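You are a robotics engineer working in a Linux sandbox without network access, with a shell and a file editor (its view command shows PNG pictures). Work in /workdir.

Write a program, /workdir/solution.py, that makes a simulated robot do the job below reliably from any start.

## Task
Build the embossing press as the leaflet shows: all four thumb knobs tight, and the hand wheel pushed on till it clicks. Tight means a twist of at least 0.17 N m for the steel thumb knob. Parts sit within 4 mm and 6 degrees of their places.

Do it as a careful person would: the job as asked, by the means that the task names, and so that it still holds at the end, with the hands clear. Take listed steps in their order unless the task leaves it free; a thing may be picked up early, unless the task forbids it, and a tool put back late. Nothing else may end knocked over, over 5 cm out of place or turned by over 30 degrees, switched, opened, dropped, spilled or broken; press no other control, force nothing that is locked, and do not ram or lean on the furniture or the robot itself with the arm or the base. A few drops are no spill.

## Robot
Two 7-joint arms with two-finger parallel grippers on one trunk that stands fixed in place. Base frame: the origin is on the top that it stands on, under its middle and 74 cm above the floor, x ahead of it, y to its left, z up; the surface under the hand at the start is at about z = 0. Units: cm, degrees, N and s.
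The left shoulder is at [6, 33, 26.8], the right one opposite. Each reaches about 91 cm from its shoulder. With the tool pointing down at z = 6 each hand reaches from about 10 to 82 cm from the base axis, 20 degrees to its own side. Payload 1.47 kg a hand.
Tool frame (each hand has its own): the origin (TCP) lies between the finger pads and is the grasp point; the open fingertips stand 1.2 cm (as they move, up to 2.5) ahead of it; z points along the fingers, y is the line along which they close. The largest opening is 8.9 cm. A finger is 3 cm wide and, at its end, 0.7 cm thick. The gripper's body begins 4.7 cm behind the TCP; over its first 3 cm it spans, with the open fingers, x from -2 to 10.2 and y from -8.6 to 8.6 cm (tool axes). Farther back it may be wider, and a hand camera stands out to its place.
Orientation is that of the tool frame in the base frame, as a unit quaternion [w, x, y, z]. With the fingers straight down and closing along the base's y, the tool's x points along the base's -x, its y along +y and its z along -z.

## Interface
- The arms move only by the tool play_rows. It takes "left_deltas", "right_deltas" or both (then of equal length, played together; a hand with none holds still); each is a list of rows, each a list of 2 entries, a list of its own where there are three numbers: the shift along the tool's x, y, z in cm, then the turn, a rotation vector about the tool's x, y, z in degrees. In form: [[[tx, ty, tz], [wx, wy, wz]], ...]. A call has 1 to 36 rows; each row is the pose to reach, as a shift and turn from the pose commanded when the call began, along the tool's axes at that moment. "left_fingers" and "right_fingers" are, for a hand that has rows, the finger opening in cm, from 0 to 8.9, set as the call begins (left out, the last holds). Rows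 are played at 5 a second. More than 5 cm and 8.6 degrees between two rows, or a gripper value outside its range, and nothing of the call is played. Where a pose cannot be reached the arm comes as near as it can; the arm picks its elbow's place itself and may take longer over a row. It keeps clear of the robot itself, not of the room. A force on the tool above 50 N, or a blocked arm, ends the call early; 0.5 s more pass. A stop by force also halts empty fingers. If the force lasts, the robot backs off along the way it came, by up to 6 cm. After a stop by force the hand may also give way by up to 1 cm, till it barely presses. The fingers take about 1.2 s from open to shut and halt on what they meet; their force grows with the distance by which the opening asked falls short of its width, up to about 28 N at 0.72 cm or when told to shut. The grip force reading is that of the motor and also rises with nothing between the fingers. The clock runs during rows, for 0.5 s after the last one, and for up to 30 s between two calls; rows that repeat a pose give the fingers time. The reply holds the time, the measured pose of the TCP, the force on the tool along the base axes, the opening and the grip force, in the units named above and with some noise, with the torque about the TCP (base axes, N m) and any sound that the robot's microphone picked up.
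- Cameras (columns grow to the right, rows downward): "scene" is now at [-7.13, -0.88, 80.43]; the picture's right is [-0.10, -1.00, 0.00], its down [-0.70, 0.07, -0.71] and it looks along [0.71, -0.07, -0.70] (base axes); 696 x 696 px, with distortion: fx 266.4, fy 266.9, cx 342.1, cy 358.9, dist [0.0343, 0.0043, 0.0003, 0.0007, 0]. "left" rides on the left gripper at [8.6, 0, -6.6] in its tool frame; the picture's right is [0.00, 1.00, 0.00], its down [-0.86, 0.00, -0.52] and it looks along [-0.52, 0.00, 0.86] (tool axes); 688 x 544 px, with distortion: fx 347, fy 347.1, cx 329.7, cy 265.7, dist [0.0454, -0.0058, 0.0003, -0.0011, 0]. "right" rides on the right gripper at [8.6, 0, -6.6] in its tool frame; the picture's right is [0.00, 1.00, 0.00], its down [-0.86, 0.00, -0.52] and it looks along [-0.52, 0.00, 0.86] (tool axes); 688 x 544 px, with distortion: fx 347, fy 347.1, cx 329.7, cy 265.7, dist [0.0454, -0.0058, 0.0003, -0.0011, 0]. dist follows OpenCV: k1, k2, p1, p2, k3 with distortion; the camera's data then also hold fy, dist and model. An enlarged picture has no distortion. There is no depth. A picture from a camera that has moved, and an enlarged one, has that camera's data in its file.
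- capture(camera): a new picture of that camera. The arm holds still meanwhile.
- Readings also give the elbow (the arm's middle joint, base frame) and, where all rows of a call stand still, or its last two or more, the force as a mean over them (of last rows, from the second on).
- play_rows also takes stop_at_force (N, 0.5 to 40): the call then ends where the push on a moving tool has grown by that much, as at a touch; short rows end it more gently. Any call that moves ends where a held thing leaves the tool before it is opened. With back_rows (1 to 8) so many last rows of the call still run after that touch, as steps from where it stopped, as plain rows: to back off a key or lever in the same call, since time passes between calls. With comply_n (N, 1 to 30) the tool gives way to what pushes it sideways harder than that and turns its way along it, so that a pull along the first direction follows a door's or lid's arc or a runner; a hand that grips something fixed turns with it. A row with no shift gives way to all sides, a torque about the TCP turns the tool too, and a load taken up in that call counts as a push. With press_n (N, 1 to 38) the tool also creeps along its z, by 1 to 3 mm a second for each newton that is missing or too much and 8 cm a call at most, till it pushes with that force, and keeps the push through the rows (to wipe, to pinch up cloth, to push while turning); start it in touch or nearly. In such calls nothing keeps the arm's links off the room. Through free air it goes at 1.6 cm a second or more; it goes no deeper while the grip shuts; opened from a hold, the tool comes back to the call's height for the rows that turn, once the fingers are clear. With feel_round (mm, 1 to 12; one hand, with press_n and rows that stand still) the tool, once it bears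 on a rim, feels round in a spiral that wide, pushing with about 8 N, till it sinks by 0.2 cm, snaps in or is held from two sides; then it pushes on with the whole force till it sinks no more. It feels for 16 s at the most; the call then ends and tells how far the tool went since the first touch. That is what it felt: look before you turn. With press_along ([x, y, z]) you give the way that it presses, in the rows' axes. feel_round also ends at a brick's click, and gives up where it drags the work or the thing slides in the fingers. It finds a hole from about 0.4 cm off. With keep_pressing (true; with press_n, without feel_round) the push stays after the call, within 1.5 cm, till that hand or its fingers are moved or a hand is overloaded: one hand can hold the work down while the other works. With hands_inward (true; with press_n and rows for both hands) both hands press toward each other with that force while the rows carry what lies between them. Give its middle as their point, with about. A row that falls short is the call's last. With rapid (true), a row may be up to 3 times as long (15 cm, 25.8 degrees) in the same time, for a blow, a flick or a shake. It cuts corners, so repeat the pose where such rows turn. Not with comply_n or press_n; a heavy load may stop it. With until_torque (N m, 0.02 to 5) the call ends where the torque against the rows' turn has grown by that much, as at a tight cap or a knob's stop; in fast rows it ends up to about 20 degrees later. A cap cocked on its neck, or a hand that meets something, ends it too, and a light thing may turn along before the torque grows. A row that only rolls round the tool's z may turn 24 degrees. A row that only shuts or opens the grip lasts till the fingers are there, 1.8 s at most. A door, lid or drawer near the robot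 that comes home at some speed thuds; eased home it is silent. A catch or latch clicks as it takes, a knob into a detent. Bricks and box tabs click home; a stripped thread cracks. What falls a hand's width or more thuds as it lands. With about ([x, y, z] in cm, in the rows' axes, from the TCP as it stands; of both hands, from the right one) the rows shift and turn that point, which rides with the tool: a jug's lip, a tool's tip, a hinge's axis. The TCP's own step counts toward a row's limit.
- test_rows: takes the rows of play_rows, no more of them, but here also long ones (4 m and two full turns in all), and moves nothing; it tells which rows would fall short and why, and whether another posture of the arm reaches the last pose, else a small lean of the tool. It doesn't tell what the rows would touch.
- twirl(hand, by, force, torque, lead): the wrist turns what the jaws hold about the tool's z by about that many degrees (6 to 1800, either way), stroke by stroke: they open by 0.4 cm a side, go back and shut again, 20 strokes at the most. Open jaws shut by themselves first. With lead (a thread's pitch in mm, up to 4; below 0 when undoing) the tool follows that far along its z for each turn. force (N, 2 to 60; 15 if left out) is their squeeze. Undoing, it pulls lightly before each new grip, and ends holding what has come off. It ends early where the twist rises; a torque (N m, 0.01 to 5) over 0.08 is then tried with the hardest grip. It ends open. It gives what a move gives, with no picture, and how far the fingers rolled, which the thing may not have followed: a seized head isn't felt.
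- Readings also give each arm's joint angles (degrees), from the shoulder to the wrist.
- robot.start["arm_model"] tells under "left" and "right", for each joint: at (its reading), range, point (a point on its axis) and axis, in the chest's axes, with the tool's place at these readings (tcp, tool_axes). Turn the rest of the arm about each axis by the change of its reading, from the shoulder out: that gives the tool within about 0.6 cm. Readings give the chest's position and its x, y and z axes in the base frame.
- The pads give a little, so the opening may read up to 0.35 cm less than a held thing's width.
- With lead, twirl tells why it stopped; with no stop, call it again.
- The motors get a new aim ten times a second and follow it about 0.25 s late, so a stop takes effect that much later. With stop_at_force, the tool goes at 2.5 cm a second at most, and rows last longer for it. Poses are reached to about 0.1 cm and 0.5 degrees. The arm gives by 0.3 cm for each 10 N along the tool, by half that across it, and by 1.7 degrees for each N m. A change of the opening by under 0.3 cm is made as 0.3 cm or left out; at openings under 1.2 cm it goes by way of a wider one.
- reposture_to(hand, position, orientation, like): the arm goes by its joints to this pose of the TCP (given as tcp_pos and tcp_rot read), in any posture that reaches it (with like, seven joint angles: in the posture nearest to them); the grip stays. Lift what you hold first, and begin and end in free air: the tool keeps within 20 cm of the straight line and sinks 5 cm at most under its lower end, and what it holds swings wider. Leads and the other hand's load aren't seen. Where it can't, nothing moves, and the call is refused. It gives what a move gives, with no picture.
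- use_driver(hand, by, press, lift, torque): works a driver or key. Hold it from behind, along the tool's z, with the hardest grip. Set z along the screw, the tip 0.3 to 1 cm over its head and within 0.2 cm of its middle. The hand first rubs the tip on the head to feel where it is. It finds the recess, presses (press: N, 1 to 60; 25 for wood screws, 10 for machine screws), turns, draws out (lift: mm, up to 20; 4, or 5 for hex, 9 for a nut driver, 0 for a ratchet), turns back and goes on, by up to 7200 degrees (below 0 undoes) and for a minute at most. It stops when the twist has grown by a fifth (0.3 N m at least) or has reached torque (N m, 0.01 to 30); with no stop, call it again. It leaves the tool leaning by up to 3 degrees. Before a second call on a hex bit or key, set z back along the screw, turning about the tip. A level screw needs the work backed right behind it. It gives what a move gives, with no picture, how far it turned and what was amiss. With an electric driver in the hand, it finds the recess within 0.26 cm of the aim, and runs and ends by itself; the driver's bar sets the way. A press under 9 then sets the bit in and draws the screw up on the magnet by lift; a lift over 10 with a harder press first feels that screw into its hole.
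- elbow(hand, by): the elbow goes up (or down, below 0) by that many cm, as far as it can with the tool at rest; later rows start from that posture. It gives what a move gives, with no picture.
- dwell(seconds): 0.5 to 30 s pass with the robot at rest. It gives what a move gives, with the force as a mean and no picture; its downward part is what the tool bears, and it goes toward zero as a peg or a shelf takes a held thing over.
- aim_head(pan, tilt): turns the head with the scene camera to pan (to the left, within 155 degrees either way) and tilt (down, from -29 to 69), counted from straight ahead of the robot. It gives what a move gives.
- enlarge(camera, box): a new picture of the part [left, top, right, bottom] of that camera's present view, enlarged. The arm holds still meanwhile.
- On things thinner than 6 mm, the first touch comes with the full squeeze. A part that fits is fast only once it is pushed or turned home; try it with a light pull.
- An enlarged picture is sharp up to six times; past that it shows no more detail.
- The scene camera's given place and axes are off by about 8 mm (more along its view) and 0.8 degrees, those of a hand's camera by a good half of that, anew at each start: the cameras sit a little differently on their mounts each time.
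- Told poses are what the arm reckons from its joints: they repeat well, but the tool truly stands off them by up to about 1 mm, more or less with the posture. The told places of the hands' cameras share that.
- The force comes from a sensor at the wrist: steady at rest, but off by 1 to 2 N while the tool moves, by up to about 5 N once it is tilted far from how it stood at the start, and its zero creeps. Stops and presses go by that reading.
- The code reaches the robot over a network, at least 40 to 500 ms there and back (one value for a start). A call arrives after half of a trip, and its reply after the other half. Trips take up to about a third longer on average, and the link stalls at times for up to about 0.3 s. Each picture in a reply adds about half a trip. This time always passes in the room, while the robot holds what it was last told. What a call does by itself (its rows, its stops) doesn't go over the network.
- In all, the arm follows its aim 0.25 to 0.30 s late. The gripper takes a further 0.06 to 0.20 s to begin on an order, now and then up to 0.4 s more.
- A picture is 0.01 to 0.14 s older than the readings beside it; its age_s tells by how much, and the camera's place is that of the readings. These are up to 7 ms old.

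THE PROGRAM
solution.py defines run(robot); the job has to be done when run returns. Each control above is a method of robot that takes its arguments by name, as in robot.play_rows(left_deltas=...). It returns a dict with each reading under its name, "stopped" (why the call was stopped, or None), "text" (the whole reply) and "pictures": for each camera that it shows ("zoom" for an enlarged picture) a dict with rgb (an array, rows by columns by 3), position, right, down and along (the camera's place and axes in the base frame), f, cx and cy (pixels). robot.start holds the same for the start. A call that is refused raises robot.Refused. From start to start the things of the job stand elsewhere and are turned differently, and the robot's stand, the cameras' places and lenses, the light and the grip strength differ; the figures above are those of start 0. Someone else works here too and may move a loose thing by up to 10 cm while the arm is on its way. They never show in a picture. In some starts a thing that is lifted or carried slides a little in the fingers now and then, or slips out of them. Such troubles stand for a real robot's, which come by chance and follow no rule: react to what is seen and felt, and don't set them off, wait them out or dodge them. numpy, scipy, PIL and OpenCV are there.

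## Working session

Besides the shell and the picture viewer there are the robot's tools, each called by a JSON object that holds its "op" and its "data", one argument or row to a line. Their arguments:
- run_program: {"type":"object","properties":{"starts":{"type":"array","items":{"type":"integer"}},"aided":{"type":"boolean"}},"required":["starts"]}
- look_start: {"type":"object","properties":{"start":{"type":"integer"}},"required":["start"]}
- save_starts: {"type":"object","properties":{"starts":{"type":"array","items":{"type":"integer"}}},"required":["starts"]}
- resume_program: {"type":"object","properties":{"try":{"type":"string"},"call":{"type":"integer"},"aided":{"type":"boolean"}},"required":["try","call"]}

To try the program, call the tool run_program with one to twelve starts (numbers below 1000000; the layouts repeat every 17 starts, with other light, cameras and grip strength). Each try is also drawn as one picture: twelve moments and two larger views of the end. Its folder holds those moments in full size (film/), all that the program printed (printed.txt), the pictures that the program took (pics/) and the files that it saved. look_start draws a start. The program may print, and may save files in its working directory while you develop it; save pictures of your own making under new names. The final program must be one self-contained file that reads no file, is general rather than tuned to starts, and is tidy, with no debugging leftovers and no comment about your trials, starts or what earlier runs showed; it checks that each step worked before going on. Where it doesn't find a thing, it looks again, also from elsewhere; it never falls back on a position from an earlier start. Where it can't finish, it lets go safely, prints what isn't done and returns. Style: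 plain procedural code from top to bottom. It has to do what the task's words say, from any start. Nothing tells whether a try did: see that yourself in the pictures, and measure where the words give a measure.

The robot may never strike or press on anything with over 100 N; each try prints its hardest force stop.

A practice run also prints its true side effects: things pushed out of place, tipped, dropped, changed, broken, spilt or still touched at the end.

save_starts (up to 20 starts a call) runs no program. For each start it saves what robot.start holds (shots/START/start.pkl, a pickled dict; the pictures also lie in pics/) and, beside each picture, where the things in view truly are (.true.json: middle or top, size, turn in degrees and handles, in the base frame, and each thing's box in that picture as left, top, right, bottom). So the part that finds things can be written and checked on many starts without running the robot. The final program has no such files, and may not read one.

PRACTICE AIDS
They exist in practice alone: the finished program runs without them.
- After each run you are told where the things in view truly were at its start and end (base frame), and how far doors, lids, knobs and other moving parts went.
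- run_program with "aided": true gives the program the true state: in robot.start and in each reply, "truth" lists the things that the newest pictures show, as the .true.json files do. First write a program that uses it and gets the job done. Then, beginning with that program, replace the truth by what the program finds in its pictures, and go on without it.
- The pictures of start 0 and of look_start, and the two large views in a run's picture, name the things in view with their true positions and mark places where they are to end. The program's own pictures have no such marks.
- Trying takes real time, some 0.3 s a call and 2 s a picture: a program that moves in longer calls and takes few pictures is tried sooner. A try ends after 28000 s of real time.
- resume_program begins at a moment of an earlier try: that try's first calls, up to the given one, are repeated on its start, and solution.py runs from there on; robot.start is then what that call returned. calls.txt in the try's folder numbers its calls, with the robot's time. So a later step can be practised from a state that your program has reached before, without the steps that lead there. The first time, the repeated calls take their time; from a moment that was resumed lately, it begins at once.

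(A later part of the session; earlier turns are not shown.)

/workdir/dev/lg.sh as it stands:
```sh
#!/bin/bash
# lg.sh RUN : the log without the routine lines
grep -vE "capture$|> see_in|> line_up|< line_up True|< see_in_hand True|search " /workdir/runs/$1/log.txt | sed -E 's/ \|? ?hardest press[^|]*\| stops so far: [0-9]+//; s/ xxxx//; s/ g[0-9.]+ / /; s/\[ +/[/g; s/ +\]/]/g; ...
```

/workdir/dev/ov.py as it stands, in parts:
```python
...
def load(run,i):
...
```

```bash
cd /workdir; dev/lg.sh 015_start17 330 | awk '/> screw_on/{c++} c==2||c==4' | grep -v "fit \[" | head -48 | cut -c1-330 | sed -E 's/position=.*orientation=[^>]*//; s/ M\[[^]]*\]//' | tail -22; dev/lg.sh 015_start17 330 | awk '/> push_on/{c++} c==1' | sed -E 's/position=.*orientation=[^>]*//; s/ M\[[^]]*\]//' | head -30; python3 - <<'E'
import pickle,numpy as np
s=pickle.load(open('/workdir/shots/0/start.pkl','rb')); m=s['arm_model']['left']; print(m['range']); print(np.round(m['point'],1).tolist(), m['at'])
E
grep -E "fit.*knob" runs/016_start35/log.txt | head -5 | cut -c1-120
```

```text
< pick left room 1.04 held [0. 0. 3.04] r[-166.3 68.88 -0.]
> screw_on thumb knob
 #384 t1200 l deltas=16 -> [44.78 23.07 17.75] rel[-0.2 0.1 52.5] F[-0.1 0.2 -0.7] w2.31 j[7 -10 7 136 2 53 65] el[6. 32. 57.] e[0.04 0. 0.01]
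 #385 t1203 l deltas=13 -> [44.1 10.89 17.74] rel[-0. -0.1 120.] F[-0.1 0.2 -0.8] w2.31 j[10 -2 20 128 1 54 149] el[9. 31. 56.] e[0.04 0.01 0.]
 #386 t1205 l deltas=2 -> [44.1 10.92 17.73] rel[-0. -0.1 119.9] F[-0.3 0.1 -0.8] w2.31 j[10 -2 20 128 1 54 149] el[9. 31. 56.] e[0.04 0.04 -0.01]
 #387 t1206 l deltas=2 -> [44.1 10.92 17.73] rel[-0. -0.1 119.9] F[-0.1 -0.1 -0.8] w2.31 j[10 -2 20 128 1 54 149] el[9. 31. 56.] e[0.04 0.04 -0.01]
 #389 t1208 l deltas=2 -> [44.07 10.88 15.82] rel[-0. -0.1 119.9] F[-0.1 -0.1 -0.8] w2.31 j[10 -1 20 130 0 51 150] el[10. 30. 56.] e[-0.01 -0.04 0.08]
 #391 t1211 l deltas=2 -> [44.07 10.87 15.69] rel[-0. -0.1 119.9] F[-0.1 -0.1 -1.] w2.31 j[10 0 20 130 0 50 150] el[10. 30. 56.] e[-0.03 -0.02 0.05]
 #392 t1213 l force=4 deltas=8 -> [44.1 10.91 15.12] rel[-0. -0.1 119.9] F[-0.1 0.6 -0.8] w2.31 j[10 0 20 130 0 50 150] el[11. 30. 56.] e[0. 0.02 0.48] | stopped in row 6 (left hand): FORCE
 #393 t1231 l n=6 deltas=3 round=2 -> [44.1 10.98 14.52] rel[-0.7 0.3 120.8] F[1.4 6. 3.8] w2.31 j[10 0 20 131 0 48 151] el[11. 30. 56.] e[0. 0.09 -0.6] | the left tool went since the first touch: [-0.03, -0.02, -0.01]
 #394 t1237 l n=4 n=2 about=[0.01, -0.07, 3.04] deltas=24 -> [44.11 11.05 14.41] rel[-0.5 0.3 161.4] F[-1.1 -0.8 3.6] w2.31 j[9 0 21 131 0 48 -168] el[11. 30. 56.] e[0.01 0.14 -0.11]
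 #395 t1239 l force=4 deltas=5 -> [44.11 11.04 14.41] rel[-0.5 0.2 161.4] F[0.7 -0.6 -0.2] w2.31 j[9 0 21 131 0 48 -169] el[11. 30. 56.] e[0. -0.01 -0.5] | stopped in row 5 (left hand): FORCE
 #396 t1299 l twirl by=1440 force=15 torque=0.25 lead=1.25 -> [44.13 11.04 14.05] rel[-1.3 -0.5 -179.5] F[0.2 -0.1 -0.3] w3.53 j[13 2 17 131 0 49 -150] el[11. 30. 56.] fingers rolled: 880.0 | strokes: 6
 #397 t1361 l twirl by=1440 force=15 torque=0.25 lead=1.25 -> [44.18 11.04 13.68] rel[-1.1 -0.5 -179.7] F[0.1 -0.2 -0.3] w3.53 j[12 2 18 131 0 48 -150] el[11. 30. 56.] fingers rolled: 900.0 | strokes: 6
 #398 t1385 l twirl by=1440 force=15 torque=0.25 lead=1.25 -> [44.12 11.03 13.6] rel[-0.6 -0.1 -97.9] F[-0.1 -0.1 -0.3] w3.53 j[14 2 16 131 0 47 -68] el[11. 30. 56.] fingers rolled: 85.0 | strokes: 3 | stopped: the twist at the wrist rose to the torque asked for
 > let_go thumb knob
 #399 t1386 l deltas=3 fingers=3.22 -> [44.12 11.03 13.6] rel[-0.6 -0.1 -97.9] F[-0.1 0.1 -0.4] w3.23 j[14 2 16 131 0 47 -68] el[11. 30. 56.] e[0. 0. 0.]
 #400 t1389 l deltas=6 -> [44.18 11.06 20.64] rel[-0.6 -0.3 -97.9] F[0.1 -0.2 -0.6] w3.23 j[14 -4 16 125 2 59 -70] el[8. 31. 56.] e[0.02 -0.03 0.04]
 < let_go True
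< screw_on True
> pick gear guard ((0, -10.4, 0),) STATE 401
 #402 t1392 l reposture_to > [51.03 36.14 32.06] rel[-0.2 -10.1 0.1] F[-0.1 -0.3 -0.4] w3.23 j[8 -14 -11 119 -2 65 -2] el[4. 34. 56.] 
> push_on hand wheel
 #434 t1455 l deltas=6 -> [54.63 37.86 22.05] rel[0.1 -0.1 -14.8] F[0.1 0. -0.3] w5.48 j[6 4 -12 114 1 62 -21] el[13. 33. 56.] e[-0. 0.01 0.04]
 #435 t1459 l reposture_to > [41.4 19.91 18.11] rel[-77.6 -54.3 -54.4] F[0.2 -0.2 -1.1] w5.48 j[6 19 -26 139 75 105 -139] el[20. 34. 53.] 
 #436 t1461 l deltas=4 -> [41.47 19.95 8.04] rel[-77.5 -54.6 -54.3] F[0.2 -0.3 -0.6] w5.48 j[4 39 -22 132 78 106 -152] el[28. 34. 47.] e[0.05 0.02 -0.03]
 fit [437] hand wheel share 0.51 [41.44 16.88 8.05] r[-88.41 -19.86 -19.57] moved [-0.04 0. 0.] [0. -0.02 0.] 
 fit [437] hand wheel share 0.88 [41.44 17.09 8.23] r[-88.67 -20.78 -18.95] moved [-0.04 0.21 0.19] [-0.49 -0.19 0.89] 
 fit [437] base share 0.70 [41.37 3.06 2.7] r[0. -0. 0.06] moved [-0.07 0.01 -0.] [-0. 0. 0.] 
 #438 t1463 l deltas=2 -> [41.39 16.99 7.96] rel[-77.7 -53.6 -55.2] F[0.1 -0.3 -1.1] w5.48 j[6 38 -20 133 81 103 -151] el[28. 32. 47.] e[-0.04 -0.04 0.06]
 fit [439] hand wheel share 0.89 [41.36 14.13 8.1] r[-88.47 -19.79 -19.78] moved [0.05 0. -0.03] [0. 0.04 -0.] 
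 fit [439] hand wheel share 0.88 [41.4 14.22 8.17] r[-88.71 -19.92 -19.61] moved [0.09 0.09 0.04] [-0.26 0.08 0.13] 
 fit [439] base share 0.65 [41.38 3.05 2.7] r[0. -0. 0.06] moved [0.01 -0.02 0.] [0. -0. -0.] 
 #440 t1466 l force=6 deltas=13 -> [41.47 16.71 7.93] rel[-77.6 -53.8 -55.2] F[0. 0.5 -0.7] w5.48 j[6 37 -20 133 82 103 -151] el[28. 32. 47.] e[0.08 1.5 -0.] | stopped in row 6 (left hand): FORCE
 #441 t1468 l n=16 deltas=3 n=4 -> [41.43 15.62 7.82] rel[-77.4 -53.6 -55.1] F[0.1 2.1 -4.2] w5.48 j[7 37 -19 134 83 102 -151] el[28. 32. 47.] e[0. -1.09 -0.12]
 #442 t1470 l n=38 deltas=3 n=4 -> [41.5 15.43 7.76] rel[-77.1 -53.9 -54.7] F[-6.6 30.3 0.6] w5.48 j[7 37 -19 134 84 102 -151] el[28. 32. 47.] e[0.09 -0.19 -0.15] | heard: snap
 > let_go hand wheel
 #443 t1473 l deltas=4 fingers=7.06 -> [41.49 15.43 7.74] rel[-77.1 -53.9 -54.6] F[0.2 -0.3 -0.6] w7.03 j[7 37 -18 134 84 102 -151] el[28. 32. 47.] e[0.06 -0.15 -0.14]
 #444 t1475 l deltas=6 -> [41.45 20.74 7.94] rel[-77.4 -53.7 -55.] F[0.2 -0.5 -0.8] w7.03 j[2 39 -22 131 76 105 -151] el[28. 34. 47.] e[-0.06 -1.84 -0.01]
 fit [445] hand wheel share 0.93 [41.52 12.57 7.92] r[-90.03 -20.54 -19.56] moved [0.15 0.22 -0.15] [-1.74 -0.47 0.19] 
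 < let_go True
< push_on True
#446 t1478 l deltas=6 -> [41.5 20.78 22.03] rel[-77.7 -53.4 -54.9] F[0.3 -0.3 -0.4] w7.03 j[3 12 -25 139 73 104 -133] el[17. 35. 54.] e[0.02 0.04 0.04]
#447 t1482 l reposture_to > [51.01 36.11 32.07] rel[0.1 -10. -0.1] F[-0.2 0.1 -0.4] w7.03 j[9 -14 -12 119 -3 65 -2] el[4. 34. 57.] 
[[-175.0, 175.0], [-116.0, 118.0], [-175.0, 175.0], [-3.0, 181.0], [-175.0, 175.0], [-95.0, 178.0], [-175.0, 175.0]]
[[6.0, 33.0, 0.0], [6.0, 33.0, 0.0], [1.6, 47.2, 25.2], [6.3, 45.7, 26.9], [37.6, 29.7, 26.9], [37.6, 29.7, 26.9], [44.0, 25.6, 17.2]] [72.75, -30.59, -50.0, 123.68, -23.49, 78.15, -147.89]
  fit [287] thumb knob share 0.90 [45.54  8.44  1.55] r[-0.07  0.07  1.29] moved [ 0.01 -0.04  0.04] [-0.03  0.05  2.01]
  fit [292] thumb knob share 0.91 [45.56  8.5   1.59] r[-0.11  0.12  1.46] moved [0.02 0.06 0.04] [-0.04  0.06  0.17] er
  fit [297] thumb knob share 0.91 [45.56  8.5   1.61] r[-0.14  0.13  0.91] moved [0.   0.   0.02] [-0.03  0.01 -0.55] er
  fit [302] thumb knob share 0.90 [45.58  8.5   1.62] r[-0.16  0.15  0.69] moved [ 0.02 -0.01  0.01] [-0.02  0.01 -0.22]
  fit [307] thumb knob share 0.90 [45.57  8.5   1.64] r[-0.19  0.14  1.03] moved [-0.    0.    0.02] [-0.03 -0.01  0.34]
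```

```bash
cd /workdir/dev; ls -la; wc -l p*.py dbg.py; cat mk.py
```

```text
total 256
drwxr-xr-x 3 agent agent  4096 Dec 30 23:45 .
drwxr-xr-x 8 agent agent  4096 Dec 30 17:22 ..
-rw-r--r-- 1 agent agent  1258 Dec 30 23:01 c1.py
-rw-r--r-- 1 agent agent  1568 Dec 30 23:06 c2.py
-rw-r--r-- 1 agent agent   428 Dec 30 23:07 c3.py
-rw-r--r-- 1 agent agent   293 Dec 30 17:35 cal005.pkl
-rw-r--r-- 1 agent agent 17197 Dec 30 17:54 cal007.pkl
-rw-r--r-- 1 agent agent   762 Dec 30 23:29 d1.py
-rw-r--r-- 1 agent agent  1027 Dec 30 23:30 d2.py
-rw-r--r-- 1 agent agent  2481 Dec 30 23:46 d3.py
-rw-r--r-- 1 agent agent   201 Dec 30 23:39 d3.sh
-rw-r--r-- 1 agent agent  1954 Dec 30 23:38 d4.py
-rw-r--r-- 1 agent agent  1198 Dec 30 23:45 d5.py
-rw-r--r-- 1 agent agent  5794 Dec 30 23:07 dbg.py
-rw-r--r-- 1 agent agent   869 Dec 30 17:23 e1.py
-rw-r--r-- 1 agent agent  3597 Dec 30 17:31 e2.py
-rw-r--r-- 1 agent agent  1816 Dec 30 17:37 e3.py
-rw-r--r-- 1 agent agent  1958 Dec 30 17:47 e4.py
-rw-r--r-- 1 agent agent  1260 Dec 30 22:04 k1.py
-rw-r--r-- 1 agent agent   903 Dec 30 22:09 k2.py
-rw-r--r-- 1 agent agent   723 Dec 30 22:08 k3.py
-rw-r--r-- 1 agent agent   874 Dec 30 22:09 k4.py
-rwxr-xr-x 1 agent agent   328 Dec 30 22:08 lg.sh
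-rw-r--r-- 1 agent agent   377 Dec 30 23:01 lib.py
-rw-r--r-- 1 agent agent  2524 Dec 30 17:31 lib0.py
-rw-r--r-- 1 agent agent  2236 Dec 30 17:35 m1.py
-rw-r--r-- 1 agent agent  4590 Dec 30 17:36 m2.py
-rw-r--r-- 1 agent agent  1547 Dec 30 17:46 m3.py
-rw-r--r-- 1 agent agent  3637 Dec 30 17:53 m4.py
-rw-r--r-- 1 agent agent  2397 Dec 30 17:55 m5.py
-rw-r--r-- 1 agent agent  3394 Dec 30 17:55 m6.py
-rw-r--r-- 1 agent agent   867 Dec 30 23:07 mk.py
drwxr-xr-x 2 agent agent  4096 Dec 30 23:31 old1
-rw-r--r-- 1 agent agent  2486 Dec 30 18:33 ov.py
-rw-r--r-- 1 agent agent 11569 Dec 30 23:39 p1_geometry.py
-rw-r--r-- 1 agent agent 19545 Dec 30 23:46 p2_vision.py
-rw-r--r-- 1 agent agent  6972 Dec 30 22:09 p3_motion.py
-rw-r--r-- 1 agent agent  5040 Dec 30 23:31 p4_scene.py
-rw-r--r-- 1 agent agent 11731 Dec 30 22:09 p5_steps.py
-rw-r--r-- 1 agent agent   753 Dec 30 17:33 show.py
-rw-r--r-- 1 agent agent   772 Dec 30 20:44 sw.py
-rw-r--r-- 1 agent agent  1543 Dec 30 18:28 t1.py
-rw-r--r-- 1 agent agent  1422 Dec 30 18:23 t2.py
-rw-r--r-- 1 agent agent  8475 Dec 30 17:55 vis.py
-rw-r--r-- 1 agent agent  1545 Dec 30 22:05 x1.py
-rw-r--r-- 1 agent agent  1803 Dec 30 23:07 x_drop.py
  289 p1_geometry.py
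  350 p2_vision.py
  190 p3_motion.py
  115 p4_scene.py
  244 p5_steps.py
  154 dbg.py
 1342 total
"""mk.py final | dev | resume RUN CALL [code]"""
import sys,glob,pickle,base64,zlib
src=''.join(open(f).read() for f in sorted(glob.glob('/workdir/dev/p[0-9]_*.py')))
mode=sys.argv[1]
if mode!='final':
    d=open('/workdir/dev/dbg.py').read()
    if mode=='resume':
        D=pickle.load(open(f'/workdir/runs/{sys.argv[2]}/dbg.pkl','rb')); n=int(sys.argv[3])
        st=[s for s in D['states'] if s[0]<=n][-1]
        code=sys.argv[4] if len(sys.argv)>4 else 'build()'
        if code.endswith('.py'): code=open(code).read()
        print('state of call',st[0])
        d=d.replace('_RESUME = None',f'_RESUME = ({n}, {base64.b64encode(zlib.compress(st[1])).decode()!r}, {code!r})')
    src+=d
    if mode=='dev' and len(sys.argv)>2: src+=open(sys.argv[2]).read()
compile(src,'s','exec')
open('/workdir/solution.py','w').write(src)
print(len(src.split('\n')),'lines')
```

```bash
cd /workdir/dev; cat p1_geometry.py
```

```text
"""Builds the embossing press of the leaflet, step by step.

Lengths are in cm, angles in degrees, poses are 4 x 4 frames in the robot's base frame.
Each part is found by its colour, then measured by fitting the edges of its model to pictures of the hand cameras.
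"""
import cv2
import numpy as np
from numpy.linalg import inv, norm
from scipy.optimize import least_squares
from scipy.spatial.transform import Rotation

X, Y, Z = np.eye(3)
HANDS = {'left': 1, 'right': -1}
MAT_Z = 1.5
W = {}


class Trouble(Exception):
    """A step that cannot be finished."""


# ---------------------------------------------------------------- frames and solids

def turn(axis, degrees):
    return Rotation.from_rotvec(np.asarray(axis, float) * degrees, degrees=True).as_matrix()


def turn_of(axes):
    return Rotation.from_matrix(axes[:3, :3]).as_rotvec(degrees=True)


def frame(place=(0, 0, 0), axes=np.eye(3)):
    T = np.eye(4)
    T[:3, :3], T[:3, 3] = axes, place
    return T


def nudge(v):
    return frame(v[:3], turn(v[3:], 1))


def raised(T, height):
    return frame(height * Z) @ T


def apply(T, points):
    return np.asarray(points, float) @ T[:3, :3].T + T[:3, 3]


def angle(a, b):
    return np.degrees(np.arccos(np.clip(a @ b, -1, 1)))


def upright(yaw):
    """Tool axes with the fingers straight down; at yaw 180 the camera is on the far side."""
    return turn(Z, yaw) @ np.diag([-1., 1., -1.])


def box(x0, x1, y0, y1, z0, z1):
    low, high = np.array([x0, y0, z0], float), np.array([x1, y1, z1], float)
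    return 'box', frame((low + high) / 2), abs(high - low) / 2


def rod(a, b, radius):
    a, b = np.array(a, float), np.array(b, float)
    half = norm(b - a) / 2
    z = (b - a) / (2 * half)
    return 'rod', frame((a + b) / 2, np.stack([X, np.cross(z, X), z], 1)), np.array([radius, radius, half])


def moved(T, solids):
    return [(form, T @ F, half) for form, F, half in solids]


def distance(points, solids):
    """How far each point lies outside the solids (below 0: inside)."""
    best = np.full(len(points), 99.)
    for form, F, half in solids:
        q = abs((points - F[:3, 3]) @ F[:3, :3])
        d = q - half if form == 'box' else np.stack([np.hypot(q[:, 0], q[:, 1]), q[:, 2]], 1) - half[1:]
        best = np.minimum(best, norm(np.maximum(d, 0), axis=1) + np.minimum(d.max(1), 0))
    return best


def hidden(eye, points, solids, grow=0.):
    """Which points have one of the solids between them and the eye."""
    out = np.zeros(len(points), bool)
    for form, F, half in solids:
        half = half + grow
        o, d = (eye - F[:3, 3]) @ F[:3, :3], (points - eye) @ F[:3, :3] + 1e-9
        a, b = (-half - o) / d, (half - o) / d
        near, far = np.minimum(a, b).max(1), np.maximum(a, b).min(1)
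        if form == 'rod':
            A, B = (d[:, :2] ** 2).sum(1), d[:, :2] @ o[:2]
            root = np.sqrt(np.maximum(B * B - A * (o[:2] @ o[:2] - half[0] ** 2), 0))
            near, far = np.maximum(near, (-B - root) / A), np.minimum(far, (-B + root) / A)
        out |= (near < far) & (near < 1) & (far > 0)
    return out


def spread(half, step):
    n = max(1, int(round(2 * half / step)))
    return ((np.arange(n) + .5) / n * 2 - 1) * half


def ring(F, z, radius, step, lobe=0.):
    """Points, tangents and outward directions of a circle, or of an outline with twelve lobes."""
    a = spread(np.pi, min(step / radius, .5))
    out = np.stack([np.cos(a), np.sin(a), 0 * a], 1) @ F[:3, :3].T
    r = (radius + lobe * np.cos(12 * a))[:, None]
    along = r * np.cross(F[:3, 2], out) - 12 * lobe * np.sin(12 * a)[:, None] * out
    return F[:3, 3] + r * out + z * F[:3, 2], along / norm(along, axis=1)[:, None], out


def skin(solids, step):
    """Points all over the solids' surfaces, their edges included."""
    points = []
    for form, F, half in solids:
        axes = [np.linspace(-h, h, int(2 * h / step) + 2) for h in half]
        q = np.stack(np.meshgrid(*axes), -1).reshape(-1, 3)
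        q = q[(abs(q) >= half - 1e-9).any(1)]
        if form == 'rod':
            q[:, :2] *= (abs(q[:, :2]).max(1) / np.maximum(norm(q[:, :2], axis=1), 1e-9))[:, None]
        points.append(apply(F, q))
    return np.vstack(points)


def shape(sharp, plain=(), rims=(), bevel=.02, step=.25):
    """A model: the outer edges of the sharp solids and the rims (x, y, z, radius[, lobe]) are looked for."""
    rows = []
    for form, F, half in sharp:
        if form == 'rod':
            for s in (-1, 1):
                rows += [(p, t, out, s * F[:3, 2]) for p, t, out in zip(*ring(F, s * half[2], half[0], step))]
            continue
        for k, i, j in ((0, 1, 2), (1, 2, 0), (2, 0, 1)):
            for a in (F[:3, i], -F[:3, i]):
                for b in (F[:3, j], -F[:3, j]):
                    middle = F[:3, 3] + a * half[i] + b * half[j]
                    rows += [(middle + t * F[:3, k], F[:3, k], a, b) for t in spread(half[k] - .1, step)]
    solids = list(sharp) + list(plain)
    P, T, A, B = np.array(rows).reshape(-1, 4, 3).transpose(1, 0, 2)
    outer = (distance(P + .02 * (A - B), solids) > 0) & (distance(P + .02 * (B - A), solids) > 0)
    edges = [np.stack([P, P - bevel * (A + B) / 2 ** .5, T])[:, outer]]
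    for x, y, z, radius, *lobe in rims:
        p, t, _ = ring(frame((x, y, 0)), z, radius, step * .6, *lobe)
        edges.append(np.stack([p, p, t]))
    points = skin(solids, .45)
    return dict(solids=solids, edges=np.concatenate(edges, 1), rods=[s for s in sharp if s[0] == 'rod'], step=step,
                skin=points, middle=points.mean(0), radius=norm(points - points.mean(0), axis=1).max(), stand=np.eye(3))


def outline(model, eye):
    """Points and tangents of the edges that are seen from the eye, given in the model's frame."""
    edges = [model['edges']]
    for _, F, half in model['rods']:
        o = (eye - F[:3, 3]) @ F[:3, :3]
        away = np.hypot(o[0], o[1])
        if away > 1.5 * half[0]:
            z = spread(half[2], model['step'])
            for a in np.arctan2(o[1], o[0]) + np.array([-1, 1]) * np.arccos(half[0] / away):
                p = apply(F, np.outer(z, Z) + half[0] * np.array([np.cos(a), np.sin(a), 0]))
                edges.append(np.stack([p, p, np.tile(F[:3, 2], (len(z), 1))]))
    corner, point, tangent = np.concatenate(edges, 1)
    seen = ~hidden(eye, corner, model['solids'], -.01)
    return point[seen], tangent[seen]


# ---------------------------------------------------------------- the kit and the gripper

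POSTS = [(x, y) for y in (-7.8, 7.8) for x in (-2.6, 2.6)]
PINS = [(x, y, .4) for x in (-4.6, 4.6) for y in (-2.8, 2.8)] + [(x, -11.1, .3) for x in (-1.6, 1.6)]
PLATE, POST_TOP, PIN_TOP = 1.2, 9.5, 1.6
SIDEWAYS = turn(X, -90)


def base_model():
    sharp = [box(-7.52, 7.52, -12.32, 9.22, -PLATE, 0)]
    sharp += [rod((x, y, 0), (x, y, POST_TOP - .1), .39) for x, y in POSTS]
    sharp += [rod((x, y, 0), (x, y, PIN_TOP - .2), r) for x, y, r in PINS]
    cleats = [box(s * 7.55, s * 8.55, -3.55, .45, -PLATE, -.3) for s in (-1, 1)]
    cleats += [box(-2, 2, y, y + 1, -PLATE, -.3) for y in (-13.35, 9.25)]
    tips = [(x, y, POST_TOP, .29) for x, y in POSTS] + [(x, y, PIN_TOP, .6 * r) for x, y, r in PINS]
    model = shape(sharp, cleats, tips, bevel=0)
    corner, point, _ = model['edges']
    point[abs(corner[:, 2]) < 1e-6, 2] -= .09
    return dict(model, paint={'grey': sharp[:1], 'wood': cleats}, repeat=360)


def block_model(height, notch, colour):
    sharp = [box(-3.6, 3.6, -1.1, 1.1, 0, height - notch)]
    if notch:
        sharp += [box(s * .62, s * 3.6, -1.1, 1.1, height - notch, height) for s in (-1, 1)]
    holes = [(x, 0, z, .485) for x in (-2.6, 2.6) for z in (0, height)]
    return dict(shape(sharp, rims=holes), paint={colour: sharp}, repeat=180)


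def roller_model(end, colour):
    body, shaft = rod((0, 0, -6.52), (0, 0, 6.52), 1.4), rod((0, 0, -9.1), (0, 0, end), .57)
    gear = rod((0, 0, -10.1), (0, 0, -9.1), 1.82)
    return dict(shape([body, shaft], [gear], bevel=.05), paint={colour: [body], 'wood': [gear]}, repeat=1, stand=SIDEWAYS)


def cradle_model():
    return shape([box(-1.4, 1.4, -.5, .5, 0, 1.8)] + [box(s * .62, s * 1.4, -.5, .5, 1.8, 2.7) for s in (-1, 1)])


def table_model():
    top, rib = box(-2.8, 2.8, -5.8, 5.8, 3.1, 3.5), box(-1, 1, -4, 4, 0, 3.1)
    rails = [box(-2.4, 2.4, s * 5.2, s * 5.8, 3.5, 4.4) for s in (-1, 1)]
    return dict(shape([top, rib] + rails), paint={'white': [top], 'teal': rails}, repeat=180)


def bridge_model():
    plate, handle = box(-3.6, 3.6, -8.9, 8.9, 0, .8), box(-1, 1, -4, 4, .8, 3.4)
    holes = [(x, y, z, .46) for x, y in POSTS for z in (0, .8)]
    model = shape([plate, handle], rims=holes, bevel=.01)
    _, point, _ = model['edges']
    point[point[:, 2] > .9] *= .88, .97, .98
    return dict(model, paint={'teal': [plate, handle]}, repeat=180)


def knob_model():
    head, neck = rod((0, 0, .6), (0, 0, 1.7), 1.2), rod((0, 0, 0), (0, 0, .6), .8)
    rims = [(0, 0, .6, 1.225, -.02), (0, 0, 1.7, 1.225, -.02), (0, 0, 1.7, .425), (0, 0, 0, .43)]
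    return dict(shape([], [head, neck], rims, step=.12), paint={'steel': [rod((0, 0, 1.65), (0, 0, 1.7), 1.2)]},
                repeat=30)


def guard_model():
    sharp = [box(-2.6, 2.6, -1.4, 0, 0, 7.6), box(-2.6, 2.6, -1.4, 1.4, 7.6, 8)]
    sharp += [box(s * 2.2, s * 2.6, 0, 1.4, 0, 7.6) for s in (-1, 1)]
    return dict(shape(sharp), paint={'pink': sharp}, repeat=360)


def wheel_model():
    hub, disc = rod((0, 0, 0), (0, 0, 1.3), 1.4), rod((0, 0, 1.3), (0, 0, 2.9), 2.57)
    rims = [(0, 0, 1.32, 2.67, -.1), (0, 0, 2.88, 2.67, -.1), (0, 0, 0, .57)]
    return dict(shape([hub], [disc], rims, step=.2), paint={'pink': [hub, disc]}, repeat=30)


KIT = {
    'base': base_model(),
    'cradle': cradle_model(),
    'lower block': block_model(2.6, 1.2, 'teal'),
    'steel roller': roller_model(8.78, 'grey'),
    'feed table': table_model(),
    'tall block': block_model(3.4, 1.2, 'white'),
    'rubber roller': roller_model(10.35, 'black'),
    'pressure block': block_model(1.2, 0, 'black'),
    'bridge': bridge_model(),
    'thumb knob': knob_model(),
    'gear guard': guard_model(),
    'hand wheel': wheel_model(),
}

# The leaflet's steps in their order: the parts' seats in the frame of the press's base.
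SEATS = {
    'lower block': [(0, -7.8, 0), (0, 7.8, 0)],
    'steel roller': [(0, 0, 1.97)],
    'feed table': [(-4.6, 0, 0), (4.6, 0, 0)],
    'tall block': [(0, -7.8, 2.6), (0, 7.8, 2.6)],
    'rubber roller': [(0, 0, 5.37)],
    'pressure block': [(0, -7.8, 6), (0, 7.8, 6)],
    'bridge': [(0, 0, 7.2)],
    'thumb knob': [(x, y, 8) for x, y in POSTS],
    'gear guard': [(0, -10.4, 0)],
    'hand wheel': [(0, 9.1, 5.37)],
}


def fingertip(width):
    """How far the fingertips stand ahead of the TCP at this opening."""
    return np.sqrt(5.5 ** 2 - ((width - 1.8) / 2) ** 2) - 3


def gripper(width):
    """The hand's solids in the tool frame."""
    tip, inner, elbow = fingertip(width), width / 2, 5.3 + .37 * width
    solids = [box(-2.2, 2.2, -5, 5, -7.5, -4.7), box(-3.7, 3.7, -5, 5, -20, -7.5), box(4, 10.7, -1.6, 1.6, -13, -6.5)]
    for s in (-1, 1):
        solids += [box(-1.5, 1.5, s * inner, s * (inner + .7), tip - 4, tip),
                   box(-.8, .8, s * (inner + .7), s * (inner + 1.35), tip - 4, tip - .85),
                   box(-1.3, 1.3, s * min(inner, 2.2 + inner / 3), s * (inner + 1.9), -4.7, tip - 4),
                   box(-.6, .6, s * inner, s * (inner + elbow + 1.9) / 2, -8, tip - 4.8),
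                   box(-.6, .6, s * inner, s * elbow, -8, tip - 6)]
    return solids
```

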